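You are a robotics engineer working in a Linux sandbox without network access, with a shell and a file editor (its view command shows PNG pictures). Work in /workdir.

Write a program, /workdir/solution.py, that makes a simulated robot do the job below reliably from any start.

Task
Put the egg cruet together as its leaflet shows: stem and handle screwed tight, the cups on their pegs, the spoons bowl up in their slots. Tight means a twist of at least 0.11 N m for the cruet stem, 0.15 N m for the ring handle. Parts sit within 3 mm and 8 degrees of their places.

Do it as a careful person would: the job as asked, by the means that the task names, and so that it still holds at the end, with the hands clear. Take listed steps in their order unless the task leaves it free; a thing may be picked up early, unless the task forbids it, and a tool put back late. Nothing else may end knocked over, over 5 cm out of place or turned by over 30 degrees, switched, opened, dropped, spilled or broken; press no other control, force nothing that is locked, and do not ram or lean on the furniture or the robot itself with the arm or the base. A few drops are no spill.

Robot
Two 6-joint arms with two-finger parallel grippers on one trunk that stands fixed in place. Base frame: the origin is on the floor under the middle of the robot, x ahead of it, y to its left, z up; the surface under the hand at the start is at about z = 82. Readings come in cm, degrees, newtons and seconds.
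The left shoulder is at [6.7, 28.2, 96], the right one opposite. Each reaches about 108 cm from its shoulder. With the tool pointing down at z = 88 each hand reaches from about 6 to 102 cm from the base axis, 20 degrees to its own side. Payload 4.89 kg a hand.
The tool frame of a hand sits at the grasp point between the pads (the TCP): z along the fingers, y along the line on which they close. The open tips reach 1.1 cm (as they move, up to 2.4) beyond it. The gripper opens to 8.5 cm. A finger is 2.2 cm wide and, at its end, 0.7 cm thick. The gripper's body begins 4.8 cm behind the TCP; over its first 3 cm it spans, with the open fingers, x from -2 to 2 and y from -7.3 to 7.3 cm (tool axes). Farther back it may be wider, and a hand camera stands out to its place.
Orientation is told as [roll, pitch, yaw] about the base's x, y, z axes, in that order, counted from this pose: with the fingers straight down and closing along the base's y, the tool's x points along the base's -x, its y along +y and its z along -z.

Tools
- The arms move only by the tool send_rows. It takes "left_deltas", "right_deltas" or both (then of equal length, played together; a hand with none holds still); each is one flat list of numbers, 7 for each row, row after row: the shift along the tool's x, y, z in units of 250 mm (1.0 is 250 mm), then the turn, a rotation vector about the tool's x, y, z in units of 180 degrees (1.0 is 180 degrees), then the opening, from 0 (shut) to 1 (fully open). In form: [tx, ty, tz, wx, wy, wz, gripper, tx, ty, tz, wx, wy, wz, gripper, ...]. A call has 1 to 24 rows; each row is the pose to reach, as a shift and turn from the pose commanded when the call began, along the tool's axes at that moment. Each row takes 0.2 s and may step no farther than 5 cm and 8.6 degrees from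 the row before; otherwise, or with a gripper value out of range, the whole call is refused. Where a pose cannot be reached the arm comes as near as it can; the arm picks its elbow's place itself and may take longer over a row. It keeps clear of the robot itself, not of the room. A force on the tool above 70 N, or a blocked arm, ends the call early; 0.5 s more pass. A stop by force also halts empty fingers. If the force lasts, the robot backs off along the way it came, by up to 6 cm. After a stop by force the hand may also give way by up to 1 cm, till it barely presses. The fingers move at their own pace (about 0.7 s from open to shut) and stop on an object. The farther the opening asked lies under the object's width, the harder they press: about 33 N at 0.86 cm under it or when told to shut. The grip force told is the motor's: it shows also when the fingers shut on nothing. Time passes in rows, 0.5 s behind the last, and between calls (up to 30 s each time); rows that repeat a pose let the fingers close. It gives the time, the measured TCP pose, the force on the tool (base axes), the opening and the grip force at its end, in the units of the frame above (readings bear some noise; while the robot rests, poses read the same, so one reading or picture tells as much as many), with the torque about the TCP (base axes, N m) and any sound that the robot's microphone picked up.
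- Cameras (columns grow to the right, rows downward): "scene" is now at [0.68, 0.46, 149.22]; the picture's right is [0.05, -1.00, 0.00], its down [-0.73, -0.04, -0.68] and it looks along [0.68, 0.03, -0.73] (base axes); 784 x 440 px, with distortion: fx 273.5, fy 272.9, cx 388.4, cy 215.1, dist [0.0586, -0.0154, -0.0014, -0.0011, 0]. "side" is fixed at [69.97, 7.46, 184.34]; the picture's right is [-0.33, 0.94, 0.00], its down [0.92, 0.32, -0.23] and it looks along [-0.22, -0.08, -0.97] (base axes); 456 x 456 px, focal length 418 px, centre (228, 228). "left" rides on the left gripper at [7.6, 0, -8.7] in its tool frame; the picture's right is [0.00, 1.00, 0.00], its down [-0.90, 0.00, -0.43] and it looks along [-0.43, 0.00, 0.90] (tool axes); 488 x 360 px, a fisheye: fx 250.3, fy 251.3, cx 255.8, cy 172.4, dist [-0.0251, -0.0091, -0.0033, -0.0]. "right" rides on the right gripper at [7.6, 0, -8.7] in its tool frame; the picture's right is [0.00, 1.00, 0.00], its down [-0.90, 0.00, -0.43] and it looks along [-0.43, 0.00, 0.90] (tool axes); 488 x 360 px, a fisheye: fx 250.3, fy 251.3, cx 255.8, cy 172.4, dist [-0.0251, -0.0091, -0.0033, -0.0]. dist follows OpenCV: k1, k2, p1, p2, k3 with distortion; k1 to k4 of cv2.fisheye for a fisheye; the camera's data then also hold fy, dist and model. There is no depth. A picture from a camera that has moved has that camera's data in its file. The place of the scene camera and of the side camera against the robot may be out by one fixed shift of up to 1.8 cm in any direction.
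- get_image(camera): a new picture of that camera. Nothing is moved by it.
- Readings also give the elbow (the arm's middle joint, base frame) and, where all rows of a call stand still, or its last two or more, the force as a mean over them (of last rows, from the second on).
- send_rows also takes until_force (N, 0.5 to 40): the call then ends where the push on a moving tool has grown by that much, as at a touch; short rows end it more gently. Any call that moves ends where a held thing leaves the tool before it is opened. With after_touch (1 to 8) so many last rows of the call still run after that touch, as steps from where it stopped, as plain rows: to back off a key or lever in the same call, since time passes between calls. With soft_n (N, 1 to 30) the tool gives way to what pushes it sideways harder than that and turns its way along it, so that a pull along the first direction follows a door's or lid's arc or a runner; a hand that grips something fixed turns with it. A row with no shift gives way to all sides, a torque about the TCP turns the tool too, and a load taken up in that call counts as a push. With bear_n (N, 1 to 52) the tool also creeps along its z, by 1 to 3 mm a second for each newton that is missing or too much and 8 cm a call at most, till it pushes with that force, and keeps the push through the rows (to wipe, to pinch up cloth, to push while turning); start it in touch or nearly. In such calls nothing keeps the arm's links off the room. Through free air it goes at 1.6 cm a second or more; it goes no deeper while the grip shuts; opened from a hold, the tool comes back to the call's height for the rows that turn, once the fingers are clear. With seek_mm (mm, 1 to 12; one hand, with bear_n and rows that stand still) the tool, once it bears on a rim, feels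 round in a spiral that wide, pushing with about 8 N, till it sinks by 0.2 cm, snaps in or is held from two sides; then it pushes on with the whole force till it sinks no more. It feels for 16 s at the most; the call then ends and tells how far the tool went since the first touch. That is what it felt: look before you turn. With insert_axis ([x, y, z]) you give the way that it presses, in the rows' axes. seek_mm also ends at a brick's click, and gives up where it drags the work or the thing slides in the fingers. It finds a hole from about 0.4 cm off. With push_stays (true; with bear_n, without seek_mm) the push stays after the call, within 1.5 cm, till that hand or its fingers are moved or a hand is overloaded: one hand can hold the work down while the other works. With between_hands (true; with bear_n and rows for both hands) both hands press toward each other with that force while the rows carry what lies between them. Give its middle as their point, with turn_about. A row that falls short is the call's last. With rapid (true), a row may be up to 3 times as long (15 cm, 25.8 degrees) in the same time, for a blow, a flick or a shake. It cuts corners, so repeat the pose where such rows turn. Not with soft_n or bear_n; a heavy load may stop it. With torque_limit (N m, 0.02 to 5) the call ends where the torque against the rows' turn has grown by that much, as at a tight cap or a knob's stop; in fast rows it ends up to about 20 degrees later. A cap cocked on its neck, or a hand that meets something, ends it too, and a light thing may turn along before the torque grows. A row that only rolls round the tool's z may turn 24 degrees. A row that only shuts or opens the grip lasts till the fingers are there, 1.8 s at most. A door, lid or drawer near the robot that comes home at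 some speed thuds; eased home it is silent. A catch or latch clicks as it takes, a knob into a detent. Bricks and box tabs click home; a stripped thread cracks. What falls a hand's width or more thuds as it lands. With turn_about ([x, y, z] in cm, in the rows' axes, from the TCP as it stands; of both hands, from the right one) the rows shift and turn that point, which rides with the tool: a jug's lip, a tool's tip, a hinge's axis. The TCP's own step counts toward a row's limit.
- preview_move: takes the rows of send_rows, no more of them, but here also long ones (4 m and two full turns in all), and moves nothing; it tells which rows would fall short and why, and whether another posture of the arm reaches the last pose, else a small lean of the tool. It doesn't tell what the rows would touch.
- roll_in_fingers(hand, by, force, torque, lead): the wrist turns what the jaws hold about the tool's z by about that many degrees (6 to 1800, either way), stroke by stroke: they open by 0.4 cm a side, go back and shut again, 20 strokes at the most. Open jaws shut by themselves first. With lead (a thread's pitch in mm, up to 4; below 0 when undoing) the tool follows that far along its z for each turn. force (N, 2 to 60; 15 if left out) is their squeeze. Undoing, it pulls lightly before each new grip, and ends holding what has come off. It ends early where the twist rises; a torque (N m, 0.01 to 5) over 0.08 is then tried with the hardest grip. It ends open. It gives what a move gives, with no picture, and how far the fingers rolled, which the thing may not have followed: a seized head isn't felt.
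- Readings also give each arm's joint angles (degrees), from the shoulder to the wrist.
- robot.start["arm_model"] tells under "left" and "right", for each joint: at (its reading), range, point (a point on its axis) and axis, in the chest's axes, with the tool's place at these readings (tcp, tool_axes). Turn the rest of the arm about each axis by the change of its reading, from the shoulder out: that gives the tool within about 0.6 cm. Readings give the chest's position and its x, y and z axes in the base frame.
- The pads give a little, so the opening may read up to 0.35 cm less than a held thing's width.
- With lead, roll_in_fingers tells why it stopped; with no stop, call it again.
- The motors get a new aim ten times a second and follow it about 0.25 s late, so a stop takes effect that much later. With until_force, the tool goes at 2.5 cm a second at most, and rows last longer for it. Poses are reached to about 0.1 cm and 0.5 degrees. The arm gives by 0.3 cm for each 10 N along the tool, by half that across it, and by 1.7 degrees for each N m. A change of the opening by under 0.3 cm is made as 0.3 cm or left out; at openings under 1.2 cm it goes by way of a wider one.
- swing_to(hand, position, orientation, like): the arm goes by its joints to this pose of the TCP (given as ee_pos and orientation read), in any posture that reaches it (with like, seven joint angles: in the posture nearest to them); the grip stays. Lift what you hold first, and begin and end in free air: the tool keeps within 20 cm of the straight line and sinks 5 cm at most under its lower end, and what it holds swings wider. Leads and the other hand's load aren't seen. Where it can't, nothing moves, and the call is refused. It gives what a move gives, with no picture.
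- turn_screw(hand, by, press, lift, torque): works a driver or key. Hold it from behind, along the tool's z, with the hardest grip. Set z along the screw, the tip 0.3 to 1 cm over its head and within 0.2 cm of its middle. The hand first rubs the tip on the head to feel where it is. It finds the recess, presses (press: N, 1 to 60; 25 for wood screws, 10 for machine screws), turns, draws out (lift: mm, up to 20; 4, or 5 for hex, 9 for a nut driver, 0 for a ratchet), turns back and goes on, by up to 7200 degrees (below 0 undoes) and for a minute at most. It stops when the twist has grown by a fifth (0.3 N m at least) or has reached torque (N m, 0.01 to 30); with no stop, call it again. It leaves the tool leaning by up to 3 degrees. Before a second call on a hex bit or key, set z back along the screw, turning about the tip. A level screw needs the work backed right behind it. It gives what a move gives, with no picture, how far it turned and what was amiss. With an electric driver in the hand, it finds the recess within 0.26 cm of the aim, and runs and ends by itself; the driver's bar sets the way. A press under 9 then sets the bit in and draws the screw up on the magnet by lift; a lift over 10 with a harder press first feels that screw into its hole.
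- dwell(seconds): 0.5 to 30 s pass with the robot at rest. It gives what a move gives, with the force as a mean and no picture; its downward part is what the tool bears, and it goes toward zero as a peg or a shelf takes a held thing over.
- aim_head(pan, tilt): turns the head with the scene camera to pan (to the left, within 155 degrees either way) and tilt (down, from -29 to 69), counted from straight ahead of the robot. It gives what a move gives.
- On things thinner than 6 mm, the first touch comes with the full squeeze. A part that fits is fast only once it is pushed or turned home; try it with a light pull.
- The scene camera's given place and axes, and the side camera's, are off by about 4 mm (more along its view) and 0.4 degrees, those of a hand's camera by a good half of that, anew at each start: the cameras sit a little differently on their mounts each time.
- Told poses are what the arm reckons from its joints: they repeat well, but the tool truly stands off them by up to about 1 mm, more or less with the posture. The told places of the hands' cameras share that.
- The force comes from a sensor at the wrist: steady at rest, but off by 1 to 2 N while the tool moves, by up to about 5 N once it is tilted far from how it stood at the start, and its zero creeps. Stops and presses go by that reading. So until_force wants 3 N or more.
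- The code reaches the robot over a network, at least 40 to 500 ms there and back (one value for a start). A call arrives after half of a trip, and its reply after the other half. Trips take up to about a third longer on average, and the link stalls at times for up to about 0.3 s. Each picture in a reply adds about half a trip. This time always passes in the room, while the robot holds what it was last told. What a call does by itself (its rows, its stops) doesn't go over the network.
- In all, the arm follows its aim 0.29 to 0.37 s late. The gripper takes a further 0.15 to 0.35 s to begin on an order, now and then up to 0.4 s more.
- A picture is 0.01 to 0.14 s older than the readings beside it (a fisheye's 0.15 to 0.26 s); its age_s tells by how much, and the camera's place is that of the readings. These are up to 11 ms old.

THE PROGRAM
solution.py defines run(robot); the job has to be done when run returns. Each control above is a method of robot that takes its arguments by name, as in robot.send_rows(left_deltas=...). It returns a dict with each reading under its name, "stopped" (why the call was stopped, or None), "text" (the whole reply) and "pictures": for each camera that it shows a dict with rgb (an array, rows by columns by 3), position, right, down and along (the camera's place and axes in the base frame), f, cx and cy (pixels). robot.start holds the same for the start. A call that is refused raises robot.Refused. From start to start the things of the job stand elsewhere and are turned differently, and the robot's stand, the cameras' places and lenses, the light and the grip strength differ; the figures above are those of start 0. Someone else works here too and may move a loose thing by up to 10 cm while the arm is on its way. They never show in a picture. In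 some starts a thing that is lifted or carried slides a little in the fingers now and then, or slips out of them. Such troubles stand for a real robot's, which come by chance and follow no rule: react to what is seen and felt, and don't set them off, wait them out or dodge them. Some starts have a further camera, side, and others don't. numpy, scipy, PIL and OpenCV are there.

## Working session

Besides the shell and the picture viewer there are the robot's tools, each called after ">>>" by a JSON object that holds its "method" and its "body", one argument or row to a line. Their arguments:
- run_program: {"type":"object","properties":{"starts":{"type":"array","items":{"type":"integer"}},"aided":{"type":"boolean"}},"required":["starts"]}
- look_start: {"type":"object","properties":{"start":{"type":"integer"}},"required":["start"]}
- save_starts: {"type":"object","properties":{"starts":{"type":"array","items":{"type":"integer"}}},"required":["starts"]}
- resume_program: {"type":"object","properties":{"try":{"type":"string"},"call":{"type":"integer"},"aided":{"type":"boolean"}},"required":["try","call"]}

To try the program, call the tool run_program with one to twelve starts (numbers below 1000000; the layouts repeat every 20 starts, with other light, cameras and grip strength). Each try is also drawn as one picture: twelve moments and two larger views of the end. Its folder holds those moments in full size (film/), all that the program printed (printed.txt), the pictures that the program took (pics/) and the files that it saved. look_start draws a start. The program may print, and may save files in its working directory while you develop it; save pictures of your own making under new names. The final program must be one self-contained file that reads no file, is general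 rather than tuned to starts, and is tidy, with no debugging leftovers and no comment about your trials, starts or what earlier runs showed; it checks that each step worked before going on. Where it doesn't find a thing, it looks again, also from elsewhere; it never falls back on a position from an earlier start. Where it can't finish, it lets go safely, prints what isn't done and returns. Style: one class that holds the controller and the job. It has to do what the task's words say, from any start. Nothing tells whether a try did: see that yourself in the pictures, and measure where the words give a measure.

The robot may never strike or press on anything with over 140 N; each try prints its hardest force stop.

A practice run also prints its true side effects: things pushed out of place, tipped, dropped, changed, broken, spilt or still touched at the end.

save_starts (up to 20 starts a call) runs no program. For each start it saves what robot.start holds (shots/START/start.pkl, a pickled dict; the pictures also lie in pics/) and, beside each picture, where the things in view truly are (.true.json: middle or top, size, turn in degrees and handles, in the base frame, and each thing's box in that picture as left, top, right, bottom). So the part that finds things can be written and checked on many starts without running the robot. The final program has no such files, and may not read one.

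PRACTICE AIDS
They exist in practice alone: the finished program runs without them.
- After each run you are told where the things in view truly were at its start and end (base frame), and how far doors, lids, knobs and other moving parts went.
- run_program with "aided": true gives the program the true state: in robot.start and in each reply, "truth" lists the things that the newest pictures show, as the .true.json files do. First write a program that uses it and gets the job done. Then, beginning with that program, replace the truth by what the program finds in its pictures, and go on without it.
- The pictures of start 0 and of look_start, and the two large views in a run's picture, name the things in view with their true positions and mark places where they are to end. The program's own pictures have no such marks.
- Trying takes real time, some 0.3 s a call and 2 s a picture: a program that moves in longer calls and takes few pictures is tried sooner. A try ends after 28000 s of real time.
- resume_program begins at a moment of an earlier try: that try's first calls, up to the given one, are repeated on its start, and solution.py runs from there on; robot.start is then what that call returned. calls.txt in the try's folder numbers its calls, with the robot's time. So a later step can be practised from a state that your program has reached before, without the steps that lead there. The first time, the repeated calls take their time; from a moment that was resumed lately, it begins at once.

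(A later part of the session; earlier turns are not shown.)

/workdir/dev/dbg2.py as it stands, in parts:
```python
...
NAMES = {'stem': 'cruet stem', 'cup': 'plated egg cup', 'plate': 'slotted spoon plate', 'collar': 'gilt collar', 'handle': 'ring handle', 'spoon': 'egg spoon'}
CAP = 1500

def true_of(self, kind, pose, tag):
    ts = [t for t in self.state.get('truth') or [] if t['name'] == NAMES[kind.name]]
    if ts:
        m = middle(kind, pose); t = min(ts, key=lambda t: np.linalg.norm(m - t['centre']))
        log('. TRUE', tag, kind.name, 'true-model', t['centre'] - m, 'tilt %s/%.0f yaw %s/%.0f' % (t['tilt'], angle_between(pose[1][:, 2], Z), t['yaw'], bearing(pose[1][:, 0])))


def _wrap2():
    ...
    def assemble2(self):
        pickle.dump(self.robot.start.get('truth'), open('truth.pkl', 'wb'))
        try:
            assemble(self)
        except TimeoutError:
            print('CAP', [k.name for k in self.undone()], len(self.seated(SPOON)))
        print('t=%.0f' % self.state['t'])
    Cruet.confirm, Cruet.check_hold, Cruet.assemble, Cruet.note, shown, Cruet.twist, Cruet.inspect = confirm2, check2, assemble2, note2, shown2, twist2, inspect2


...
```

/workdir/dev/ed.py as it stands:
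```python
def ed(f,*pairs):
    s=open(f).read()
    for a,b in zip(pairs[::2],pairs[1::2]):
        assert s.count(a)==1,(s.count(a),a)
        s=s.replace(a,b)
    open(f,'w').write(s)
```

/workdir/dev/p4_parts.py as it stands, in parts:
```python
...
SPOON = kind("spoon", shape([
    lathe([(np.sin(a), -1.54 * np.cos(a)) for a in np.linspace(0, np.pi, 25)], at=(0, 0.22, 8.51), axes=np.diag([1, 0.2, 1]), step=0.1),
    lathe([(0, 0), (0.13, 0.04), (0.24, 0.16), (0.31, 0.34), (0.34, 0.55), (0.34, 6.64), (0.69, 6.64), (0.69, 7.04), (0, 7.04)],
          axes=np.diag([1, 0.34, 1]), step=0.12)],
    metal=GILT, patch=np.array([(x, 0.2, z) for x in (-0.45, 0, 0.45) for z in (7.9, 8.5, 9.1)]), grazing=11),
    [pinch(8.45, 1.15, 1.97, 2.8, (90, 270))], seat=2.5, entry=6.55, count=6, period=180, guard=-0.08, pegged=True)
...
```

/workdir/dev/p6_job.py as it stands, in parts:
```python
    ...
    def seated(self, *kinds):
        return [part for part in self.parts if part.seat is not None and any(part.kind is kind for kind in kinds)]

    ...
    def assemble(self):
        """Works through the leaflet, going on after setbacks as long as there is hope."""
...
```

>>> {"method": "run_program", "body": {
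  "starts": [120,121,107,110,112,113,114,115,116,117,118,119],
  "aided": true
}}

```text
start 120: the program crashed; ended at 144 s after 65 calls; force stops 0; side effects: none; picture: runs/020_start120/film.png
truly, at the start (base frame, cm): plated egg cup middle [66.6, -19.1, 85.6], turned -89.0 degrees; plated egg cup middle [66.7, -26.7, 85.6], turned -89.0 degrees; plated egg cup middle [63.1, -40.5, 84.6], turned -68.0 degrees; plated egg cup middle [60.6, -19.2, 85.6], turned -89.0 degrees; plated egg cup middle [66.3, -32.7, 85.6], turned 174.0 degrees; plated egg cup middle [60.8, -34.4, 85.6], turned -89.0 degrees; slotted spoon plate middle [54.9, 15.3, 83.7], turned -84.0 degrees; gilt collar middle [57.8, 33.5, 83.6], turned 67.0 degrees; egg spoon middle [61.8, 34.3, 88.6], turned -84.0 degrees; egg spoon middle [62.2, 30.4, 88.6], turned -84.0 degrees; egg spoon middle [62.6, 26.4, 88.6], turned -84.0 degrees; egg spoon middle [63.0, 22.4, 88.6], turned -84.0 degrees; egg spoon middle [63.4, 18.4, 88.6], turned -84.0 degrees; egg spoon middle [63.8, 14.4, 88.6], turned -84.0 degrees; cruet stem middle [52.2, 34.4, 88.6], turned -84.0 degrees; ring handle middle [58.4, 24.6, 83.6], turned -85.0 degrees
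truly, at the end (base frame, cm): plated egg cup middle [66.6, -19.1, 85.6], turned -89.0 degrees; plated egg cup middle [66.7, -26.7, 85.6], turned -89.0 degrees; plated egg cup middle [63.1, -40.5, 84.6], turned -68.0 degrees; plated egg cup middle [60.6, -19.2, 85.6], turned -89.0 degrees; plated egg cup middle [66.3, -32.7, 85.6], turned 174.0 degrees; plated egg cup middle [60.8, -34.4, 85.6], turned -89.0 degrees; slotted spoon plate middle [54.9, 15.3, 83.7], turned -84.0 degrees; gilt collar middle [57.8, 33.5, 83.6], turned 67.0 degrees; egg spoon middle [61.8, 34.3, 88.6], turned -84.0 degrees; egg spoon middle [62.2, 30.4, 88.6], turned -84.0 degrees; egg spoon middle [62.6, 26.4, 88.6], turned -84.0 degrees; egg spoon middle [63.0, 22.4, 88.6], turned -84.0 degrees; egg spoon middle [63.4, 18.4, 88.6], turned -84.0 degrees; egg spoon middle [63.8, 14.4, 88.6], turned -84.0 degrees; cruet stem middle [61.5, -2.3, 90.7], turned -113.0 degrees; ring handle middle [58.4, 24.6, 83.6], turned -85.0 degrees
Traceback (most recent call last):
  File "solution.py", line 1534, in run
    Cruet(robot).assemble()
    ~~~~~~~~~~~~~~~~~~~~~^^
  File "solution.py", line 1670, in assemble2
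    assemble(self)
    ~~~~~~~~^^^^^^
  File "solution.py", line 1567, in g
    r = f(self, *a, **k)
  File "solution.py", line 1522, in assemble
    self.advance(self.undone()[0])
    ~~~~~~~~~~~~^^^^^^^^^^^^^^^^^^
  File "solution.py", line 1469, in advance
    self.fetch(kind)
    ~~~~~~~~~~^^^^^^
  File "solution.py", line 1567, in g
    r = f(self, *a, **k)
  File "solution.py", line 1258, in fetch
    return self.carry(plan) if plan else self.rake(loose[0])
           ~~~~~~~~~~^^^^^^
  File "solution.py", line 1567, in g
    r = f(self, *a, **k)
  File "solution.py", line 1326, in carry
    elif not shown([self.look(hand)], part):
             ~~~~~^^^^^^^^^^^^^^^^^^^^^^^^^
  File "solution.py", line 1659, in shown2
    true_of(self, part.kind, part.pose, 'shown')
            ^^^^
NameError: name 'self' is not defined

start 121: the program crashed; ended at 169 s after 68 calls; force stops 0; side effects: none; picture: runs/020_start121/film.png
truly, at the start (base frame, cm): plated egg cup middle [71.9, -38.7, 85.6], turned 90.0 degrees; plated egg cup middle [69.5, -45.7, 85.6], turned -91.0 degrees; plated egg cup middle [68.6, -59.6, 84.6], turned 158.0 degrees; plated egg cup middle [56.3, -42.3, 83.9], turned -96.0 degrees; plated egg cup middle [61.4, -59.7, 84.6], turned 118.0 degrees; plated egg cup middle [57.2, -49.3, 83.9], turned 93.0 degrees; slotted spoon plate middle [57.1, -2.6, 83.7], turned -81.0 degrees; gilt collar middle [63.0, 14.3, 83.6], turned 90.0 degrees; egg spoon middle [68.8, 15.4, 88.6], turned -94.0 degrees; egg spoon middle [68.5, 11.4, 88.6], turned -94.0 degrees; egg spoon middle [68.2, 7.4, 88.6], turned -94.0 degrees; egg spoon middle [67.9, 3.4, 88.6], turned -94.0 degrees; egg spoon middle [67.7, -0.5, 88.6], turned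 -94.0 degrees; egg spoon middle [67.4, -4.5, 88.6], turned -94.0 degrees; cruet stem middle [59.3, 17.1, 88.6], turned -94.0 degrees; ring handle middle [60.3, 10.2, 83.6], turned -17.0 degrees
truly, at the end (base frame, cm): plated egg cup middle [71.9, -38.7, 85.6], turned 90.0 degrees; plated egg cup middle [69.5, -45.7, 85.6], turned -91.0 degrees; plated egg cup middle [68.6, -59.6, 84.6], turned 158.0 degrees; plated egg cup middle [56.3, -42.3, 83.9], turned -96.0 degrees; plated egg cup middle [61.4, -59.7, 84.6], turned 118.0 degrees; plated egg cup middle [57.2, -49.3, 83.9], turned 93.0 degrees; slotted spoon plate middle [57.1, -2.6, 83.7], turned -81.0 degrees; gilt collar middle [63.0, 14.3, 83.6], turned 90.0 degrees; egg spoon middle [68.8, 15.4, 88.6], turned -94.0 degrees; egg spoon middle [68.5, 11.4, 88.6], turned -94.0 degrees; egg spoon middle [68.2, 7.4, 88.6], turned -94.0 degrees; egg spoon middle [67.9, 3.4, 88.6], turned -94.0 degrees; egg spoon middle [67.7, -0.5, 88.6], turned -94.0 degrees; egg spoon middle [67.4, -4.5, 88.6], turned -94.0 degrees; cruet stem middle [65.3, -21.1, 90.7], turned -125.0 degrees; ring handle middle [60.3, 10.2, 83.6], turned -17.0 degrees
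Traceback (most recent call last):
  File "solution.py", line 1534, in run
    Cruet(robot).assemble()
    ~~~~~~~~~~~~~~~~~~~~~^^
  File "solution.py", line 1670, in assemble2
    assemble(self)
    ~~~~~~~~^^^^^^
  File "solution.py", line 1567, in g
    r = f(self, *a, **k)
  File "solution.py", line 1522, in assemble
    self.advance(self.undone()[0])
    ~~~~~~~~~~~~^^^^^^^^^^^^^^^^^^
  File "solution.py", line 1469, in advance
    self.fetch(kind)
    ~~~~~~~~~~^^^^^^
  File "solution.py", line 1567, in g
    r = f(self, *a, **k)
  File "solution.py", line 1258, in fetch
    return self.carry(plan) if plan else self.rake(loose[0])
           ~~~~~~~~~~^^^^^^
  File "solution.py", line 1567, in g
    r = f(self, *a, **k)
  File "solution.py", line 1326, in carry
    elif not shown([self.look(hand)], part):
             ~~~~~^^^^^^^^^^^^^^^^^^^^^^^^^
  File "solution.py", line 1659, in shown2
    true_of(self, part.kind, part.pose, 'shown')
            ^^^^
NameError: name 'self' is not defined

start 107: the program crashed; ended at 161 s after 69 calls; force stops 0; side effects: none; picture: runs/020_start107/film.png
truly, at the start (base frame, cm): plated egg cup middle [82.5, -25.0, 85.6], turned -89.0 degrees; plated egg cup middle [81.8, -46.6, 84.6], turned 10.0 degrees; plated egg cup middle [82.8, -40.2, 85.6], turned -89.0 degrees; plated egg cup middle [75.1, -26.9, 85.6], turned 175.0 degrees; plated egg cup middle [80.6, -34.0, 85.6], turned -3.0 degrees; plated egg cup middle [69.3, -41.2, 83.9], turned 120.0 degrees; slotted spoon plate middle [70.4, 9.1, 83.7], turned -85.0 degrees; gilt collar middle [72.7, 19.9, 83.6], turned -60.0 degrees; egg spoon middle [77.7, 28.0, 88.6], turned -85.0 degrees; egg spoon middle [78.0, 24.0, 88.6], turned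 -85.0 degrees; egg spoon middle [78.4, 20.0, 88.6], turned -85.0 degrees; egg spoon middle [78.7, 16.0, 88.6], turned -85.0 degrees; egg spoon middle [79.0, 12.0, 88.6], turned -85.0 degrees; egg spoon middle [79.4, 8.0, 88.6], turned -85.0 degrees; cruet stem middle [68.2, 28.2, 88.6], turned -85.0 degrees; ring handle middle [72.2, 23.9, 83.6], turned -4.0 degrees
truly, at the end (base frame, cm): plated egg cup middle [82.5, -25.0, 85.6], turned -89.0 degrees; plated egg cup middle [81.8, -46.6, 84.6], turned 10.0 degrees; plated egg cup middle [82.8, -40.2, 85.6], turned -89.0 degrees; plated egg cup middle [75.1, -26.9, 85.6], turned 175.0 degrees; plated egg cup middle [80.6, -34.0, 85.6], turned -3.0 degrees; plated egg cup middle [69.3, -41.2, 83.9], turned 120.0 degrees; slotted spoon plate middle [70.4, 9.1, 83.7], turned -85.0 degrees; gilt collar middle [72.7, 19.9, 83.6], turned -60.0 degrees; egg spoon middle [77.7, 28.0, 88.6], turned -85.0 degrees; egg spoon middle [78.0, 24.0, 88.6], turned -85.0 degrees; egg spoon middle [78.4, 20.0, 88.6], turned -85.0 degrees; egg spoon middle [78.7, 16.0, 88.6], turned -85.0 degrees; egg spoon middle [79.0, 12.0, 88.6], turned -85.0 degrees; egg spoon middle [79.4, 8.0, 88.6], turned -85.0 degrees; cruet stem middle [77.3, -8.2, 90.7], turned -114.0 degrees; ring handle middle [72.2, 23.9, 83.6], turned -4.0 degrees
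Traceback (most recent call last):
  File "solution.py", line 1534, in run
    Cruet(robot).assemble()
    ~~~~~~~~~~~~~~~~~~~~~^^
  File "solution.py", line 1670, in assemble2
    assemble(self)
    ~~~~~~~~^^^^^^
  File "solution.py", line 1567, in g
    r = f(self, *a, **k)
  File "solution.py", line 1522, in assemble
    self.advance(self.undone()[0])
    ~~~~~~~~~~~~^^^^^^^^^^^^^^^^^^
  File "solution.py", line 1469, in advance
    self.fetch(kind)
    ~~~~~~~~~~^^^^^^
  File "solution.py", line 1567, in g
    r = f(self, *a, **k)
  File "solution.py", line 1258, in fetch
    return self.carry(plan) if plan else self.rake(loose[0])
           ~~~~~~~~~~^^^^^^
  File "solution.py", line 1567, in g
    r = f(self, *a, **k)
  File "solution.py", line 1326, in carry
    elif not shown([self.look(hand)], part):
             ~~~~~^^^^^^^^^^^^^^^^^^^^^^^^^
  File "solution.py", line 1659, in shown2
    true_of(self, part.kind, part.pose, 'shown')
            ^^^^
NameError: name 'self' is not defined

start 110: the program crashed; ended at 143 s after 64 calls; force stops 0; side effects: none; picture: runs/020_start110/film.png
truly, at the start (base frame, cm): plated egg cup middle [65.6, -36.3, 85.6], turned -91.0 degrees; plated egg cup middle [65.5, -42.6, 85.6], turned -6.0 degrees; plated egg cup middle [65.3, -51.5, 85.6], turned -91.0 degrees; plated egg cup middle [59.6, -36.2, 85.6], turned -91.0 degrees; plated egg cup middle [55.8, -57.9, 84.6], turned -106.0 degrees; plated egg cup middle [52.0, -44.3, 83.9], turned 81.0 degrees; slotted spoon plate middle [53.1, -0.6, 83.7], turned -94.0 degrees; gilt collar middle [59.5, 10.3, 83.6], turned -127.0 degrees; egg spoon middle [63.2, 16.9, 88.6], turned -94.0 degrees; egg spoon middle [62.9, 12.9, 88.6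], turned -94.0 degrees; egg spoon middle [62.6, 8.9, 88.6], turned -94.0 degrees; egg spoon middle [62.4, 4.9, 88.6], turned -94.0 degrees; egg spoon middle [62.1, 1.0, 88.6], turned -94.0 degrees; egg spoon middle [61.8, -3.0, 88.6], turned -94.0 degrees; cruet stem middle [53.8, 18.6, 88.6], turned -94.0 degrees; ring handle middle [53.1, 8.1, 85.8], turned -94.0 degrees
truly, at the end (base frame, cm): plated egg cup middle [65.6, -36.3, 85.6], turned -91.0 degrees; plated egg cup middle [65.5, -42.6, 85.6], turned -6.0 degrees; plated egg cup middle [65.3, -51.5, 85.6], turned -91.0 degrees; plated egg cup middle [59.6, -36.2, 85.6], turned -91.0 degrees; plated egg cup middle [55.8, -57.9, 84.6], turned -106.0 degrees; plated egg cup middle [52.0, -44.3, 83.9], turned 81.0 degrees; slotted spoon plate middle [53.1, -0.6, 83.7], turned -94.0 degrees; gilt collar middle [59.5, 10.3, 83.6], turned -127.0 degrees; egg spoon middle [63.2, 16.9, 88.6], turned -94.0 degrees; egg spoon middle [62.9, 12.9, 88.6], turned -94.0 degrees; egg spoon middle [62.6, 8.9, 88.6], turned -94.0 degrees; egg spoon middle [62.4, 4.9, 88.6], turned -94.0 degrees; egg spoon middle [62.1, 1.0, 88.6], turned -94.0 degrees; egg spoon middle [61.8, -3.0, 88.6], turned -94.0 degrees; cruet stem middle [61.1, -19.4, 90.7], turned -125.0 degrees; ring handle middle [53.1, 8.1, 85.8], turned -94.0 degrees
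Traceback (most recent call last):
  File "solution.py", line 1534, in run
    Cruet(robot).assemble()
    ~~~~~~~~~~~~~~~~~~~~~^^
  File "solution.py", line 1670, in assemble2
    assemble(self)
    ~~~~~~~~^^^^^^
  File "solution.py", line 1567, in g
    r = f(self, *a, **k)
  File "solution.py", line 1522, in assemble
    self.advance(self.undone()[0])
    ~~~~~~~~~~~~^^^^^^^^^^^^^^^^^^
  File "solution.py", line 1469, in advance
    self.fetch(kind)
    ~~~~~~~~~~^^^^^^
  File "solution.py", line 1567, in g
    r = f(self, *a, **k)
  File "solution.py", line 1258, in fetch
    return self.carry(plan) if plan else self.rake(loose[0])
           ~~~~~~~~~~^^^^^^
  File "solution.py", line 1567, in g
    r = f(self, *a, **k)
  File "solution.py", line 1326, in carry
    elif not shown([self.look(hand)], part):
             ~~~~~^^^^^^^^^^^^^^^^^^^^^^^^^
  File "solution.py", line 1659, in shown2
    true_of(self, part.kind, part.pose, 'shown')
            ^^^^
NameError: name 'self' is not defined

start 112: the program crashed; ended at 156 s after 65 calls; force stops 0; side effects: none; picture: runs/020_start112/film.png
truly, at the start (base frame, cm): plated egg cup middle [67.3, -19.9, 85.6], turned 101.0 degrees; plated egg cup middle [66.9, -41.3, 84.6], turned -92.0 degrees; plated egg cup middle [75.1, -33.7, 85.6], turned -81.0 degrees; plated egg cup middle [74.6, -24.9, 85.6], turned -168.0 degrees; plated egg cup middle [68.1, -27.1, 85.6], turned -81.0 degrees; plated egg cup middle [69.2, -34.6, 85.6], turned -81.0 degrees; slotted spoon plate middle [60.5, 15.3, 83.7], turned -85.0 degrees; gilt collar middle [62.9, 27.0, 83.6], turned -134.0 degrees; egg spoon middle [67.5, 34.3, 88.6], turned -85.0 degrees; egg spoon middle [67.9, 30.3, 88.6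], turned -85.0 degrees; egg spoon middle [68.3, 26.3, 88.6], turned -85.0 degrees; egg spoon middle [68.6, 22.3, 88.6], turned -85.0 degrees; egg spoon middle [69.0, 18.3, 88.6], turned -85.0 degrees; egg spoon middle [69.4, 14.3, 88.6], turned -85.0 degrees; cruet stem middle [58.0, 34.4, 88.6], turned -85.0 degrees; ring handle middle [57.3, 25.4, 83.6], turned -50.0 degrees
truly, at the end (base frame, cm): plated egg cup middle [67.3, -19.9, 85.6], turned 101.0 degrees; plated egg cup middle [66.9, -41.3, 84.6], turned -92.0 degrees; plated egg cup middle [75.1, -33.7, 85.6], turned -81.0 degrees; plated egg cup middle [74.6, -24.9, 85.6], turned -168.0 degrees; plated egg cup middle [68.1, -27.1, 85.6], turned -81.0 degrees; plated egg cup middle [69.2, -34.6, 85.6], turned -81.0 degrees; slotted spoon plate middle [60.5, 15.3, 83.7], turned -85.0 degrees; gilt collar middle [62.9, 27.0, 83.6], turned -134.0 degrees; egg spoon middle [67.5, 34.3, 88.6], turned -85.0 degrees; egg spoon middle [67.9, 30.3, 88.6], turned -85.0 degrees; egg spoon middle [68.3, 26.3, 88.6], turned -85.0 degrees; egg spoon middle [68.6, 22.3, 88.6], turned -85.0 degrees; egg spoon middle [69.0, 18.3, 88.6], turned -85.0 degrees; egg spoon middle [69.4, 14.3, 88.6], turned -85.0 degrees; cruet stem middle [68.0, -2.9, 90.7], turned -109.0 degrees; ring handle middle [57.3, 25.4, 83.6], turned -50.0 degrees
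Traceback (most recent call last):
  File "solution.py", line 1534, in run
    Cruet(robot).assemble()
    ~~~~~~~~~~~~~~~~~~~~~^^
  File "solution.py", line 1670, in assemble2
    assemble(self)
    ~~~~~~~~^^^^^^
  File "solution.py", line 1567, in g
    r = f(self, *a, **k)
  File "solution.py", line 1522, in assemble
    self.advance(self.undone()[0])
    ~~~~~~~~~~~~^^^^^^^^^^^^^^^^^^
  File "solution.py", line 1469, in advance
    self.fetch(kind)
    ~~~~~~~~~~^^^^^^
  File "solution.py", line 1567, in g
    r = f(self, *a, **k)
  File "solution.py", line 1258, in fetch
    return self.carry(plan) if plan else self.rake(loose[0])
           ~~~~~~~~~~^^^^^^
  File "solution.py", line 1567, in g
    r = f(self, *a, **k)
  File "solution.py", line 1326, in carry
    elif not shown([self.look(hand)], part):
             ~~~~~^^^^^^^^^^^^^^^^^^^^^^^^^
  File "solution.py", line 1659, in shown2
    true_of(self, part.kind, part.pose, 'shown')
            ^^^^
NameError: name 'self' is not defined

start 113: the program crashed; ended at 151 s after 71 calls; force stops 0; side effects: none; picture: runs/020_start113/film.png
truly, at the start (base frame, cm): plated egg cup middle [72.8, -26.3, 85.6], turned -91.0 degrees; plated egg cup middle [72.6, -33.9, 85.6], turned -91.0 degrees; plated egg cup middle [72.4, -41.5, 85.6], turned -91.0 degrees; plated egg cup middle [58.9, -26.9, 83.9], turned 57.0 degrees; plated egg cup middle [66.6, -33.7, 85.6], turned -91.0 degrees; plated egg cup middle [65.6, -48.2, 84.6], turned 174.0 degrees; slotted spoon plate middle [62.1, 9.6, 83.7], turned -89.0 degrees; gilt collar middle [62.2, 20.2, 83.6], turned -149.0 degrees; egg spoon middle [70.8, 27.9, 88.6], turned -89.0 degrees; egg spoon middle [70.8, 23.9, 88.6],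 turned -89.0 degrees; egg spoon middle [70.8, 19.9, 88.6], turned -89.0 degrees; egg spoon middle [70.9, 15.9, 88.6], turned -89.0 degrees; egg spoon middle [70.9, 11.9, 88.6], turned -89.0 degrees; egg spoon middle [70.9, 7.9, 88.6], turned -89.0 degrees; cruet stem middle [61.3, 28.8, 88.6], turned -89.0 degrees; ring handle middle [66.2, 25.4, 83.6], turned -17.0 degrees
truly, at the end (base frame, cm): plated egg cup middle [72.8, -26.3, 85.6], turned -91.0 degrees; plated egg cup middle [72.6, -33.9, 85.6], turned -91.0 degrees; plated egg cup middle [72.4, -41.5, 85.6], turned -91.0 degrees; plated egg cup middle [58.9, -26.9, 83.9], turned 57.0 degrees; plated egg cup middle [66.6, -33.7, 85.6], turned -91.0 degrees; plated egg cup middle [65.6, -48.2, 84.6], turned 174.0 degrees; slotted spoon plate middle [62.1, 9.6, 83.7], turned -89.0 degrees; gilt collar middle [62.2, 20.2, 83.6], turned -149.0 degrees; egg spoon middle [70.8, 27.9, 88.6], turned -89.0 degrees; egg spoon middle [70.8, 23.9, 88.6], turned -89.0 degrees; egg spoon middle [70.8, 19.9, 88.6], turned -89.0 degrees; egg spoon middle [70.9, 15.9, 88.6], turned -89.0 degrees; egg spoon middle [70.9, 11.9, 88.6], turned -89.0 degrees; egg spoon middle [70.9, 7.9, 88.6], turned -89.0 degrees; cruet stem middle [68.3, -9.3, 90.7], turned -121.0 degrees; ring handle middle [66.2, 25.4, 83.6], turned -17.0 degrees
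Traceback (most recent call last):
  File "solution.py", line 1534, in run
    Cruet(robot).assemble()
    ~~~~~~~~~~~~~~~~~~~~~^^
  File "solution.py", line 1670, in assemble2
    assemble(self)
    ~~~~~~~~^^^^^^
  File "solution.py", line 1567, in g
    r = f(self, *a, **k)
  File "solution.py", line 1522, in assemble
    self.advance(self.undone()[0])
    ~~~~~~~~~~~~^^^^^^^^^^^^^^^^^^
  File "solution.py", line 1469, in advance
    self.fetch(kind)
    ~~~~~~~~~~^^^^^^
  File "solution.py", line 1567, in g
    r = f(self, *a, **k)
  File "solution.py", line 1258, in fetch
    return self.carry(plan) if plan else self.rake(loose[0])
           ~~~~~~~~~~^^^^^^
  File "solution.py", line 1567, in g
    r = f(self, *a, **k)
  File "solution.py", line 1326, in carry
    elif not shown([self.look(hand)], part):
             ~~~~~^^^^^^^^^^^^^^^^^^^^^^^^^
  File "solution.py", line 1659, in shown2
    true_of(self, part.kind, part.pose, 'shown')
            ^^^^
NameError: name 'self' is not defined

start 114: the program crashed; ended at 172 s after 69 calls; force stops 0; side effects: none; picture: runs/020_start114/film.png
truly, at the start (base frame, cm): plated egg cup middle [81.5, -24.4, 85.6], turned -95.0 degrees; plated egg cup middle [80.4, -29.9, 85.6], turned -99.0 degrees; plated egg cup middle [80.1, -39.5, 85.6], turned -95.0 degrees; plated egg cup middle [75.5, -23.8, 85.6], turned -95.0 degrees; plated egg cup middle [74.8, -31.4, 85.6], turned -95.0 degrees; plated egg cup middle [75.2, -45.4, 84.6], turned -71.0 degrees; slotted spoon plate middle [74.2, 12.1, 83.7], turned -95.0 degrees; gilt collar middle [81.5, 21.9, 83.6], turned -97.0 degrees; egg spoon middle [84.6, 29.4, 88.6], turned -95.0 degrees; egg spoon middle [84.2, 25.5, 88.6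], turned -95.0 degrees; egg spoon middle [83.9, 21.5, 88.6], turned -95.0 degrees; egg spoon middle [83.5, 17.5, 88.6], turned -95.0 degrees; egg spoon middle [83.2, 13.5, 88.6], turned -95.0 degrees; egg spoon middle [82.8, 9.5, 88.6], turned -95.0 degrees; cruet stem middle [75.2, 31.3, 88.6], turned -95.0 degrees; ring handle middle [76.0, 20.9, 83.6], turned 50.0 degrees
truly, at the end (base frame, cm): plated egg cup middle [81.5, -24.4, 85.6], turned -95.0 degrees; plated egg cup middle [80.4, -29.9, 85.6], turned -99.0 degrees; plated egg cup middle [80.1, -39.5, 85.6], turned -95.0 degrees; plated egg cup middle [75.5, -23.8, 85.6], turned -95.0 degrees; plated egg cup middle [74.8, -31.4, 85.6], turned -95.0 degrees; plated egg cup middle [75.2, -45.4, 84.6], turned -71.0 degrees; slotted spoon plate middle [74.2, 12.1, 83.7], turned -95.0 degrees; gilt collar middle [81.5, 21.9, 83.6], turned -97.0 degrees; egg spoon middle [84.6, 29.5, 88.6], turned -95.0 degrees; egg spoon middle [84.2, 25.5, 88.6], turned -95.0 degrees; egg spoon middle [83.9, 21.5, 88.6], turned -95.0 degrees; egg spoon middle [83.5, 17.5, 88.6], turned -95.0 degrees; egg spoon middle [83.2, 13.5, 88.6], turned -95.0 degrees; egg spoon middle [82.8, 9.5, 88.6], turned -95.0 degrees; cruet stem middle [78.3, -7.1, 90.7], turned -130.0 degrees; ring handle middle [76.0, 20.9, 83.6], turned 50.0 degrees
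Traceback (most recent call last):
  File "solution.py", line 1534, in run
    Cruet(robot).assemble()
    ~~~~~~~~~~~~~~~~~~~~~^^
  File "solution.py", line 1670, in assemble2
    assemble(self)
    ~~~~~~~~^^^^^^
  File "solution.py", line 1567, in g
    r = f(self, *a, **k)
  File "solution.py", line 1522, in assemble
    self.advance(self.undone()[0])
    ~~~~~~~~~~~~^^^^^^^^^^^^^^^^^^
  File "solution.py", line 1469, in advance
    self.fetch(kind)
    ~~~~~~~~~~^^^^^^
  File "solution.py", line 1567, in g
    r = f(self, *a, **k)
  File "solution.py", line 1258, in fetch
    return self.carry(plan) if plan else self.rake(loose[0])
           ~~~~~~~~~~^^^^^^
  File "solution.py", line 1567, in g
    r = f(self, *a, **k)
  File "solution.py", line 1326, in carry
    elif not shown([self.look(hand)], part):
             ~~~~~^^^^^^^^^^^^^^^^^^^^^^^^^
  File "solution.py", line 1659, in shown2
    true_of(self, part.kind, part.pose, 'shown')
            ^^^^
NameError: name 'self' is not defined

start 115: the program crashed; ended at 134 s after 63 calls; force stops 0; side effects: none; picture: runs/020_start115/film.png
truly, at the start (base frame, cm): plated egg cup middle [85.8, -23.8, 85.6], turned -88.0 degrees; plated egg cup middle [86.1, -31.4, 85.6], turned -88.0 degrees; plated egg cup middle [86.4, -39.0, 85.6], turned -88.0 degrees; plated egg cup middle [73.2, -25.5, 83.9], turned 75.0 degrees; plated egg cup middle [79.4, -45.6, 84.6], turned -1.0 degrees; plated egg cup middle [80.6, -37.8, 85.6], turned -82.0 degrees; slotted spoon plate middle [73.7, 11.5, 83.7], turned -88.0 degrees; gilt collar middle [76.7, 25.8, 83.6], turned -160.0 degrees; egg spoon middle [81.8, 30.0, 88.6], turned -88.0 degrees; egg spoon middle [81.9, 26.0, 88.6],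 turned -88.0 degrees; egg spoon middle [82.1, 22.0, 88.6], turned -88.0 degrees; egg spoon middle [82.3, 18.0, 88.6], turned -88.0 degrees; egg spoon middle [82.4, 14.0, 88.6], turned -88.0 degrees; egg spoon middle [82.6, 10.0, 88.6], turned -88.0 degrees; cruet stem middle [72.2, 30.6, 88.6], turned -88.0 degrees; ring handle middle [72.7, 20.1, 85.8], turned -88.0 degrees
truly, at the end (base frame, cm): plated egg cup middle [85.8, -23.8, 85.6], turned -88.0 degrees; plated egg cup middle [86.1, -31.4, 85.6], turned -88.0 degrees; plated egg cup middle [86.4, -39.0, 85.6], turned -88.0 degrees; plated egg cup middle [73.2, -25.5, 83.9], turned 75.0 degrees; plated egg cup middle [79.4, -45.6, 84.6], turned -1.0 degrees; plated egg cup middle [80.6, -37.8, 85.6], turned -82.0 degrees; slotted spoon plate middle [73.7, 11.5, 83.7], turned -88.0 degrees; gilt collar middle [76.7, 25.8, 83.6], turned -160.0 degrees; egg spoon middle [81.8, 30.0, 88.6], turned -88.0 degrees; egg spoon middle [81.9, 26.0, 88.6], turned -88.0 degrees; egg spoon middle [82.1, 22.0, 88.6], turned -88.0 degrees; egg spoon middle [82.3, 18.0, 88.6], turned -88.0 degrees; egg spoon middle [82.4, 14.0, 88.6], turned -88.0 degrees; egg spoon middle [82.6, 10.0, 88.6], turned -88.0 degrees; cruet stem middle [80.3, -7.1, 90.7], turned -115.0 degrees; ring handle middle [72.7, 20.1, 85.8], turned -88.0 degrees
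Traceback (most recent call last):
  File "solution.py", line 1534, in run
    Cruet(robot).assemble()
    ~~~~~~~~~~~~~~~~~~~~~^^
  File "solution.py", line 1670, in assemble2
    assemble(self)
    ~~~~~~~~^^^^^^
  File "solution.py", line 1567, in g
    r = f(self, *a, **k)
  File "solution.py", line 1522, in assemble
    self.advance(self.undone()[0])
    ~~~~~~~~~~~~^^^^^^^^^^^^^^^^^^
  File "solution.py", line 1469, in advance
    self.fetch(kind)
    ~~~~~~~~~~^^^^^^
  File "solution.py", line 1567, in g
    r = f(self, *a, **k)
  File "solution.py", line 1258, in fetch
    return self.carry(plan) if plan else self.rake(loose[0])
           ~~~~~~~~~~^^^^^^
  File "solution.py", line 1567, in g
    r = f(self, *a, **k)
  File "solution.py", line 1326, in carry
    elif not shown([self.look(hand)], part):
             ~~~~~^^^^^^^^^^^^^^^^^^^^^^^^^
  File "solution.py", line 1659, in shown2
    true_of(self, part.kind, part.pose, 'shown')
            ^^^^
NameError: name 'self' is not defined

start 116: the program crashed; ended at 146 s after 62 calls; force stops 0; side effects: none; picture: runs/020_start116/film.png
truly, at the start (base frame, cm): plated egg cup middle [53.2, -61.5, 84.6], turned 113.0 degrees; plated egg cup middle [62.5, -47.8, 85.6], turned -93.0 degrees; plated egg cup middle [62.1, -55.4, 85.6], turned -93.0 degrees; plated egg cup middle [64.2, -40.2, 85.6], turned -147.0 degrees; plated egg cup middle [56.5, -47.4, 85.6], turned -93.0 degrees; plated egg cup middle [56.1, -55.0, 85.6], turned -93.0 degrees; slotted spoon plate middle [53.6, -4.3, 83.7], turned -96.0 degrees; gilt collar middle [60.0, 12.2, 83.6], turned -117.0 degrees; egg spoon middle [64.2, 13.0, 88.6], turned -96.0 degrees; egg spoon middle [63.8, 9.0, 88.6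], turned -96.0 degrees; egg spoon middle [63.4, 5.0, 88.6], turned -96.0 degrees; egg spoon middle [63.0, 1.1, 88.6], turned -96.0 degrees; egg spoon middle [62.6, -2.9, 88.6], turned -96.0 degrees; egg spoon middle [62.2, -6.9, 88.6], turned -96.0 degrees; cruet stem middle [54.8, 14.9, 88.6], turned -96.0 degrees; ring handle middle [55.7, 3.7, 83.6], turned 29.0 degrees
truly, at the end (base frame, cm): plated egg cup middle [53.2, -61.5, 84.6], turned 113.0 degrees; plated egg cup middle [62.5, -47.8, 85.6], turned -93.0 degrees; plated egg cup middle [62.1, -55.4, 85.6], turned -93.0 degrees; plated egg cup middle [64.2, -40.2, 85.6], turned -147.0 degrees; plated egg cup middle [56.5, -47.4, 85.6], turned -93.0 degrees; plated egg cup middle [56.1, -55.0, 85.6], turned -93.0 degrees; slotted spoon plate middle [53.6, -4.3, 83.7], turned -96.0 degrees; gilt collar middle [60.0, 12.2, 83.6], turned -117.0 degrees; egg spoon middle [64.2, 13.0, 88.6], turned -96.0 degrees; egg spoon middle [63.8, 9.0, 88.6], turned -96.0 degrees; egg spoon middle [63.4, 5.0, 88.6], turned -96.0 degrees; egg spoon middle [63.0, 1.1, 88.6], turned -96.0 degrees; egg spoon middle [62.6, -2.9, 88.6], turned -96.0 degrees; egg spoon middle [62.2, -6.9, 88.6], turned -96.0 degrees; cruet stem middle [59.2, -23.0, 90.7], turned -128.0 degrees; ring handle middle [55.7, 3.7, 83.6], turned 29.0 degrees
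Traceback (most recent call last):
  File "solution.py", line 1534, in run
    Cruet(robot).assemble()
    ~~~~~~~~~~~~~~~~~~~~~^^
  File "solution.py", line 1670, in assemble2
    assemble(self)
    ~~~~~~~~^^^^^^
  File "solution.py", line 1567, in g
    r = f(self, *a, **k)
  File "solution.py", line 1522, in assemble
    self.advance(self.undone()[0])
    ~~~~~~~~~~~~^^^^^^^^^^^^^^^^^^
  File "solution.py", line 1469, in advance
    self.fetch(kind)
    ~~~~~~~~~~^^^^^^
  File "solution.py", line 1567, in g
    r = f(self, *a, **k)
  File "solution.py", line 1258, in fetch
    return self.carry(plan) if plan else self.rake(loose[0])
           ~~~~~~~~~~^^^^^^
  File "solution.py", line 1567, in g
    r = f(self, *a, **k)
  File "solution.py", line 1326, in carry
    elif not shown([self.look(hand)], part):
             ~~~~~^^^^^^^^^^^^^^^^^^^^^^^^^
  File "solution.py", line 1659, in shown2
    true_of(self, part.kind, part.pose, 'shown')
            ^^^^
NameError: name 'self' is not defined

start 117: the program crashed; ended at 116 s after 63 calls; force stops 0; side effects: none; picture: runs/020_start117/film.png
truly, at the start (base frame, cm): plated egg cup middle [75.4, -22.0, 85.6], turned -84.0 degrees; plated egg cup middle [76.2, -29.6, 85.6], turned -84.0 degrees; plated egg cup middle [72.3, -44.4, 84.6], turned -104.0 degrees; plated egg cup middle [69.4, -22.7, 85.6], turned -84.0 degrees; plated egg cup middle [68.4, -30.6, 85.6], turned -167.0 degrees; plated egg cup middle [71.0, -37.8, 85.6], turned -84.0 degrees; slotted spoon plate middle [59.6, 11.7, 83.7], turned -83.0 degrees; gilt collar middle [60.3, 26.8, 83.6], turned -61.0 degrees; egg spoon middle [66.0, 30.9, 88.6], turned -83.0 degrees; egg spoon middle [66.6, 26.9, 88.6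], turned -83.0 degrees; egg spoon middle [67.1, 22.9, 88.6], turned -83.0 degrees; egg spoon middle [67.6, 19.0, 88.6], turned -83.0 degrees; egg spoon middle [68.1, 15.0, 88.6], turned -83.0 degrees; egg spoon middle [68.6, 11.0, 88.6], turned -83.0 degrees; cruet stem middle [56.5, 30.6, 88.6], turned -83.0 degrees; ring handle middle [57.8, 20.2, 85.8], turned -83.0 degrees
truly, at the end (base frame, cm): plated egg cup middle [75.4, -22.0, 85.6], turned -84.0 degrees; plated egg cup middle [76.2, -29.6, 85.6], turned -84.0 degrees; plated egg cup middle [72.3, -44.4, 84.6], turned -104.0 degrees; plated egg cup middle [69.4, -22.7, 85.6], turned -84.0 degrees; plated egg cup middle [68.4, -30.6, 85.6], turned -167.0 degrees; plated egg cup middle [71.0, -37.8, 85.6], turned -84.0 degrees; slotted spoon plate middle [59.6, 11.7, 83.7], turned -83.0 degrees; gilt collar middle [60.3, 26.8, 83.6], turned -61.0 degrees; egg spoon middle [66.0, 30.9, 88.6], turned -83.0 degrees; egg spoon middle [66.6, 26.9, 88.6], turned -83.0 degrees; egg spoon middle [67.1, 22.9, 88.6], turned -83.0 degrees; egg spoon middle [67.6, 19.0, 88.6], turned -83.0 degrees; egg spoon middle [68.1, 15.0, 88.6], turned -83.0 degrees; egg spoon middle [68.6, 11.0, 88.6], turned -83.0 degrees; cruet stem middle [68.9, -5.7, 90.7], turned -97.0 degrees; ring handle middle [57.8, 20.2, 85.8], turned -83.0 degrees
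Setback: the stem has left the fingers
Traceback (most recent call last):
  File "solution.py", line 1534, in run
    Cruet(robot).assemble()
    ~~~~~~~~~~~~~~~~~~~~~^^
  File "solution.py", line 1670, in assemble2
    assemble(self)
    ~~~~~~~~^^^^^^
  File "solution.py", line 1567, in g
    r = f(self, *a, **k)
  File "solution.py", line 1514, in assemble
    self.recover()
    ~~~~~~~~~~~~^^
  File "solution.py", line 1567, in g
    r = f(self, *a, **k)
  File "solution.py", line 1504, in recover
    self.inspect()
    ~~~~~~~~~~~~^^
  File "solution.py", line 1664, in inspect2
    before = self.base['right']; inspect(self); after = self.base['right']
                                 ~~~~~~~^^^^^^
  File "solution.py", line 1567, in g
    r = f(self, *a, **k)
  File "solution.py", line 1143, in inspect
    if not (shown(views, part) or shown(self.scan([middle(part.kind, part.pose)], CLOSE).views, part)):
            ~~~~~^^^^^^^^^^^^^
  File "solution.py", line 1659, in shown2
    true_of(self, part.kind, part.pose, 'shown')
            ^^^^
NameError: name 'self' is not defined

start 118: the program crashed; ended at 226 s after 88 calls; force stops 0; side effects: none; picture: runs/020_start118/film.png
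truly, at the start (base frame, cm): plated egg cup middle [61.6, -34.2, 85.6], turned -94.0 degrees; plated egg cup middle [61.2, -41.7, 85.6], turned -94.0 degrees; plated egg cup middle [60.7, -49.3, 85.6], turned -94.0 degrees; plated egg cup middle [55.7, -33.8, 85.6], turned -94.0 degrees; plated egg cup middle [55.2, -41.4, 85.6], turned -94.0 degrees; plated egg cup middle [50.8, -55.1, 83.9], turned -34.0 degrees; slotted spoon plate middle [54.5, 4.4, 83.7], turned -175.0 degrees; gilt collar middle [58.2, 13.3, 83.6], turned 130.0 degrees; egg spoon middle [62.6, 20.2, 88.6], turned -92.0 degrees; egg spoon middle [62.4, 16.2, 88.6], turned -92.0 degrees; egg spoon middle [62.3, 12.2, 88.6], turned -92.0 degrees; egg spoon middle [62.1, 8.2, 88.6], turned -92.0 degrees; egg spoon middle [61.9, 4.2, 88.6], turned -92.0 degrees; egg spoon middle [61.8, 0.2, 88.6], turned -92.0 degrees; cruet stem middle [53.1, 21.6, 88.6], turned -92.0 degrees; ring handle middle [58.2, 21.1, 83.6], turned -41.0 degrees
truly, at the end (base frame, cm): plated egg cup middle [61.6, -34.2, 85.6], turned -94.0 degrees; plated egg cup middle [61.2, -41.7, 85.6], turned -94.0 degrees; plated egg cup middle [60.7, -49.3, 85.6], turned -94.0 degrees; plated egg cup middle [55.7, -33.8, 85.6], turned -94.0 degrees; plated egg cup middle [55.2, -41.4, 85.6], turned -94.0 degrees; plated egg cup middle [50.8, -55.1, 83.9], turned -34.0 degrees; slotted spoon plate middle [54.5, 4.4, 83.7], turned -175.0 degrees; gilt collar middle [58.2, 13.3, 83.6], turned 130.0 degrees; egg spoon middle [62.6, 20.2, 88.6], turned -92.0 degrees; egg spoon middle [62.4, 16.2, 88.6], turned -92.0 degrees; egg spoon middle [62.3, 12.2, 88.6], turned -92.0 degrees; egg spoon middle [62.1, 8.2, 88.6], turned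 -92.0 degrees; egg spoon middle [61.9, 4.2, 88.6], turned -92.0 degrees; egg spoon middle [61.8, 0.2, 88.6], turned -92.0 degrees; cruet stem middle [58.1, -16.7, 90.7], turned -124.0 degrees; ring handle middle [58.2, 21.1, 83.6], turned -41.0 degrees
Traceback (most recent call last):
  File "solution.py", line 1534, in run
    Cruet(robot).assemble()
    ~~~~~~~~~~~~~~~~~~~~~^^
  File "solution.py", line 1670, in assemble2
    assemble(self)
    ~~~~~~~~^^^^^^
  File "solution.py", line 1567, in g
    r = f(self, *a, **k)
  File "solution.py", line 1522, in assemble
    self.advance(self.undone()[0])
    ~~~~~~~~~~~~^^^^^^^^^^^^^^^^^^
  File "solution.py", line 1469, in advance
    self.fetch(kind)
    ~~~~~~~~~~^^^^^^
  File "solution.py", line 1567, in g
    r = f(self, *a, **k)
  File "solution.py", line 1258, in fetch
    return self.carry(plan) if plan else self.rake(loose[0])
           ~~~~~~~~~~^^^^^^
  File "solution.py", line 1567, in g
    r = f(self, *a, **k)
  File "solution.py", line 1326, in carry
    elif not shown([self.look(hand)], part):
             ~~~~~^^^^^^^^^^^^^^^^^^^^^^^^^
  File "solution.py", line 1659, in shown2
    true_of(self, part.kind, part.pose, 'shown')
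            ^^^^
NameError: name 'self' is not defined

start 119: the program crashed; ended at 155 s after 71 calls; force stops 0; side effects: none; picture: runs/020_start119/film.png
truly, at the start (base frame, cm): plated egg cup middle [73.9, -17.6, 85.6], turned -84.0 degrees; plated egg cup middle [74.7, -25.2, 85.6], turned -84.0 degrees; plated egg cup middle [75.5, -32.7, 85.6], turned -84.0 degrees; plated egg cup middle [66.5, -22.9, 85.6], turned 58.0 degrees; plated egg cup middle [69.0, -29.6, 85.6], turned -108.0 degrees; plated egg cup middle [72.7, -39.7, 84.6], turned 41.0 degrees; slotted spoon plate middle [59.1, 17.1, 83.7], turned -85.0 degrees; gilt collar middle [59.8, 25.7, 83.6], turned -47.0 degrees; egg spoon middle [66.2, 36.0, 88.6], turned -85.0 degrees; egg spoon middle [66.6, 32.0, 88.6], turned -85.0 degrees; egg spoon middle [66.9, 28.1, 88.6], turned -85.0 degrees; egg spoon middle [67.3, 24.1, 88.6], turned -85.0 degrees; egg spoon middle [67.7, 20.1, 88.6], turned -85.0 degrees; egg spoon middle [68.0, 16.1, 88.6], turned -85.0 degrees; cruet stem middle [56.6, 36.1, 88.6], turned -85.0 degrees; ring handle middle [61.9, 30.8, 83.6], turned 61.0 degrees
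truly, at the end (base frame, cm): plated egg cup middle [73.9, -17.6, 85.6], turned -84.0 degrees; plated egg cup middle [74.7, -25.2, 85.6], turned -84.0 degrees; plated egg cup middle [75.5, -32.7, 85.6], turned -84.0 degrees; plated egg cup middle [66.5, -22.9, 85.6], turned 58.0 degrees; plated egg cup middle [69.0, -29.6, 85.6], turned -108.0 degrees; plated egg cup middle [72.7, -39.7, 84.6], turned 41.0 degrees; slotted spoon plate middle [59.1, 17.1, 83.7], turned -85.0 degrees; gilt collar middle [59.8, 25.7, 83.6], turned -47.0 degrees; egg spoon middle [66.2, 36.0, 88.6], turned -85.0 degrees; egg spoon middle [66.6, 32.0, 88.6], turned -85.0 degrees; egg spoon middle [66.9, 28.1, 88.6], turned -85.0 degrees; egg spoon middle [67.3, 24.1, 88.6], turned -85.0 degrees; egg spoon middle [67.7, 20.1, 88.6], turned -85.0 degrees; egg spoon middle [68.0, 16.1, 88.6], turned -85.0 degrees; cruet stem middle [67.3, -1.3, 90.7], turned -124.0 degrees; ring handle middle [61.9, 30.8, 83.6], turned 61.0 degrees
Traceback (most recent call last):
  File "solution.py", line 1534, in run
    Cruet(robot).assemble()
    ~~~~~~~~~~~~~~~~~~~~~^^
  File "solution.py", line 1670, in assemble2
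    assemble(self)
    ~~~~~~~~^^^^^^
  File "solution.py", line 1567, in g
    r = f(self, *a, **k)
  File "solution.py", line 1522, in assemble
    self.advance(self.undone()[0])
    ~~~~~~~~~~~~^^^^^^^^^^^^^^^^^^
  File "solution.py", line 1469, in advance
    self.fetch(kind)
    ~~~~~~~~~~^^^^^^
  File "solution.py", line 1567, in g
    r = f(self, *a, **k)
  File "solution.py", line 1258, in fetch
    return self.carry(plan) if plan else self.rake(loose[0])
           ~~~~~~~~~~^^^^^^
  File "solution.py", line 1567, in g
    r = f(self, *a, **k)
  File "solution.py", line 1326, in carry
    elif not shown([self.look(hand)], part):
             ~~~~~^^^^^^^^^^^^^^^^^^^^^^^^^
  File "solution.py", line 1659, in shown2
    true_of(self, part.kind, part.pose, 'shown')
            ^^^^
NameError: name 'self' is not defined
```

```bash
cd /workdir/dev; python3 - <<'EOF'
from ed import ed
ed('dbg2.py',"true_of(self, part.kind, part.pose, 'shown')","true_of(_me[0], part.kind, part.pose, 'shown')",'CAP = 1500','CAP = 1500; _me = []',
'''        try:
            assemble(self)
''','''        _me.append(self)
        try:
            assemble(self)
''','''len(self.seated(SPOON)))
''','''len(self.seated(SPOON)))
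        except Exception as e:
            print('CRASH', repr(e)[:100])
''')
EOF
cat > names.py <<'EOF'
import dis,builtins,os,sys,types
os.chdir('/tmp'); src=open('/workdir/solution.py').read(); G={}; code=compile(src,'solution','exec'); exec(code,G)
def walk(c):
    for i in dis.get_instructions(c):
        if i.opname=='LOAD_GLOBAL' and i.argval not in G and not hasattr(builtins,i.argval): print('UNDEFINED',c.co_name,i.argval)
    for k in c.co_consts:
        if isinstance(k,types.CodeType): walk(k)
walk(code)
import re
for a in set(re.findall(r'self\.(\w+)\(',src)):
    if not hasattr(G['Cruet'],a): print('NO METHOD',a)
EOF
cat > all.sh <<'EOF'
cd /workdir/dev; ./mk.sh p1_head.py p2_geom.py p3_shape.py p4_parts.py p5_arm.py p6_job.py dbg.py dbg2.py "$@"; python3 names.py
EOF
bash all.sh; ./L 020_117 85 120 '^[^ ]|t=|TRUE' 130 | grep -v 'fit\|File\|~~' | head -32; ./L 020_118 0 200 'found|examine' 80
```

```text
. t=85.2 l n=11 [56.41 30.65 98.33] [0.2 0.2 0.0] F [0.2 0.4 0.1] Tz -0.02 w 3.72
. view 22 left
. likeness 0.72 last 0.80
. TRUE confirm stem true-model [0.06 -0.03 -0.1] tilt 0/0 yaw -83.0/0
. t=89.6 l n=17 {until_force: 5} [56.44 30.66 90.11] [0.2 0.2 0.0] F [0.2 0.3 0.5] Tz 0.01 w 3.72
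. t=90.9 l n=1 [56.44 30.65 90.11] [0.2 0.2 0.0] F [0.0 -0.1 0.6] Tz 0.01 w 2.08
. t=92.4 l n=4 [56.41 30.66 93.54] [0.2 0.2 0.0] F [-0.2 0.2 -0.2] Tz -0.01 w 1.41
> lower t=92 {hand=left part=stem@<[56.44 30.63 82.95] x[1. 0 0.]>
. t=96.1 l n=14 [68.88 -5.73 95.49] [0.2 0.3 -24.2] F [-1.2 1.0 9.1] Tz -0.01 w 0.57
. view 23 left
. TRUE hold0 stem true-model [0.02 0.02 -3.38] tilt 0/0 yaw -97.0/-24
!! lower Setback the stem has left the fingers
!! carry Setback the stem has left the fingers
!! fetch Setback the stem has left the fingers
> recover t=96
. t=98.6 l n=1 [68.88 -5.73 95.49] [0.1 0.3 -24.2] F [-0.2 0.2 0.7] Tz 0.02 w 2.08
. t=101.3 l n=5 {until_force: 10} [68.84 -5.74 100.01] [0.1 0.3 -24.2] F [0.0 0.5 -0.5] Tz 0.0 w 2.08
> inspect t=101
. t=105.7 l n=18 [41.98 59.99 112.04] [0.2 0.1 -0.3] F [0.2 0.0 0.6] Tz 0.0 w 2.08
. t=109.8 r n=16 [67.95 -2.21 98.13] [0.0 0.1 -74.8] F [-0.1 -0.2 -0.1] Tz 0.0 w 8.53
. view 24 right
. t=112.9 r n=11 [65.31 -5.68 98.13] [0.1 0.0 -0.1] F [0.2 0.6 0.0] Tz -0.01 w 8.53
. view 25 right
. t=116.0 r n=11 [68.03 -9.16 98.21] [0.3 -0.2 74.8] F [-0.1 0.5 0.1] Tz 0.0 w 8.53
. view 26 right
. shown stem 0 [0.43 0.46 0.45]
!! inspect NameError name self is not defined
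Traceback (most recent call last):
r = f(self *a **k)
if not (shown(views part) or shown(self.scan([middle(part.kind part.pose)] CLOSE).views part)):
true_of(self part.kind part.pose shown)
^^^^
. found 0.82 off 0.07 plate@<[54.51 4.42 82.84] x[0.82 0.57 0.]>
> examine t=55 plate [[54.51 4.42 83.64],[54.62 4.32 82.99]] 0.38
. found 0.81 off 0.08 stem@<[53.11 21.6 82.93] x[1. 0 0.]>
> examine t=55 stem [[53.11 21.6 88.68],[53.17 21.72 87.94]] 0.38
. found 0.85 off 0.06 spoon@<[61.88 4.21 83.52] x[-0.09 1. 0.]>
. found 0.83 off 0.07 spoon@<[62.39 16.2 83.5] x[0.09 1. 0.]>
. found 0.83 off 0.12 spoon@<[61.74 0.2 83.46] x[-0.09 1. 0.]>
. found 0.83 off 0.10 spoon@<[62.06 8.2 83.49] x[0.02 1. 0.]>
. found 0.81 off 0.11 spoon@<[62.24 12.2 83.48] x[0.09 1. 0.]>
> examine t=55 spoon [[61.88 4.21 88.55],[62.39 16.2 88.53],[61.74 0.2 88.49],[6
. found 0.72 off 0.05 spoon@<[62.59 20.18 83.53] x[0.09 1. 0.]>
. found 0.74 off 0.05 collar@<[58.19 13.3 82.85] x[1. 0 0.]>
> examine t=80 collar [[58.19 13.3 83.55],[58.36 13.34 82.89],[57.5 20.58 83.76]
> examine t=80 handle [[58.2 21.23 83.82],[58.04 21.37 83.77],[57.39 21.45 83.7]
. found 0.58 off 0.06 handle@<[60.08 23.32 83.88] z[-0.65 -0.75 -0.1] x[0.76 -0.
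. found 0.79 off 0.23 cup@<[55.65 -33.79 82.77] x[1. 0 0.]>
. found 0.76 off 0.22 cup@<[55.21 -41.5 82.81] x[1. 0 0.]>
. found 0.75 off 0.28 cup@<[61.75 -34.17 82.77] x[1. 0 0.]>
. found 0.73 off 0.26 cup@<[61.32 -41.82 82.8] x[1. 0 0.]>
. found 0.72 off 0.06 cup@<[60.65 -49.31 83.03] x[1. 0 0.]>
> examine t=164 cup [[55.65 -33.79 85.37],[55.21 -41.5 85.41],[61.75 -34.17 85.3
. found 0.62 off 0.05 cup@<[51.32 -52.58 83.6] z[-0.19 -0.97 0.13] x[0.98 -0.19 
```

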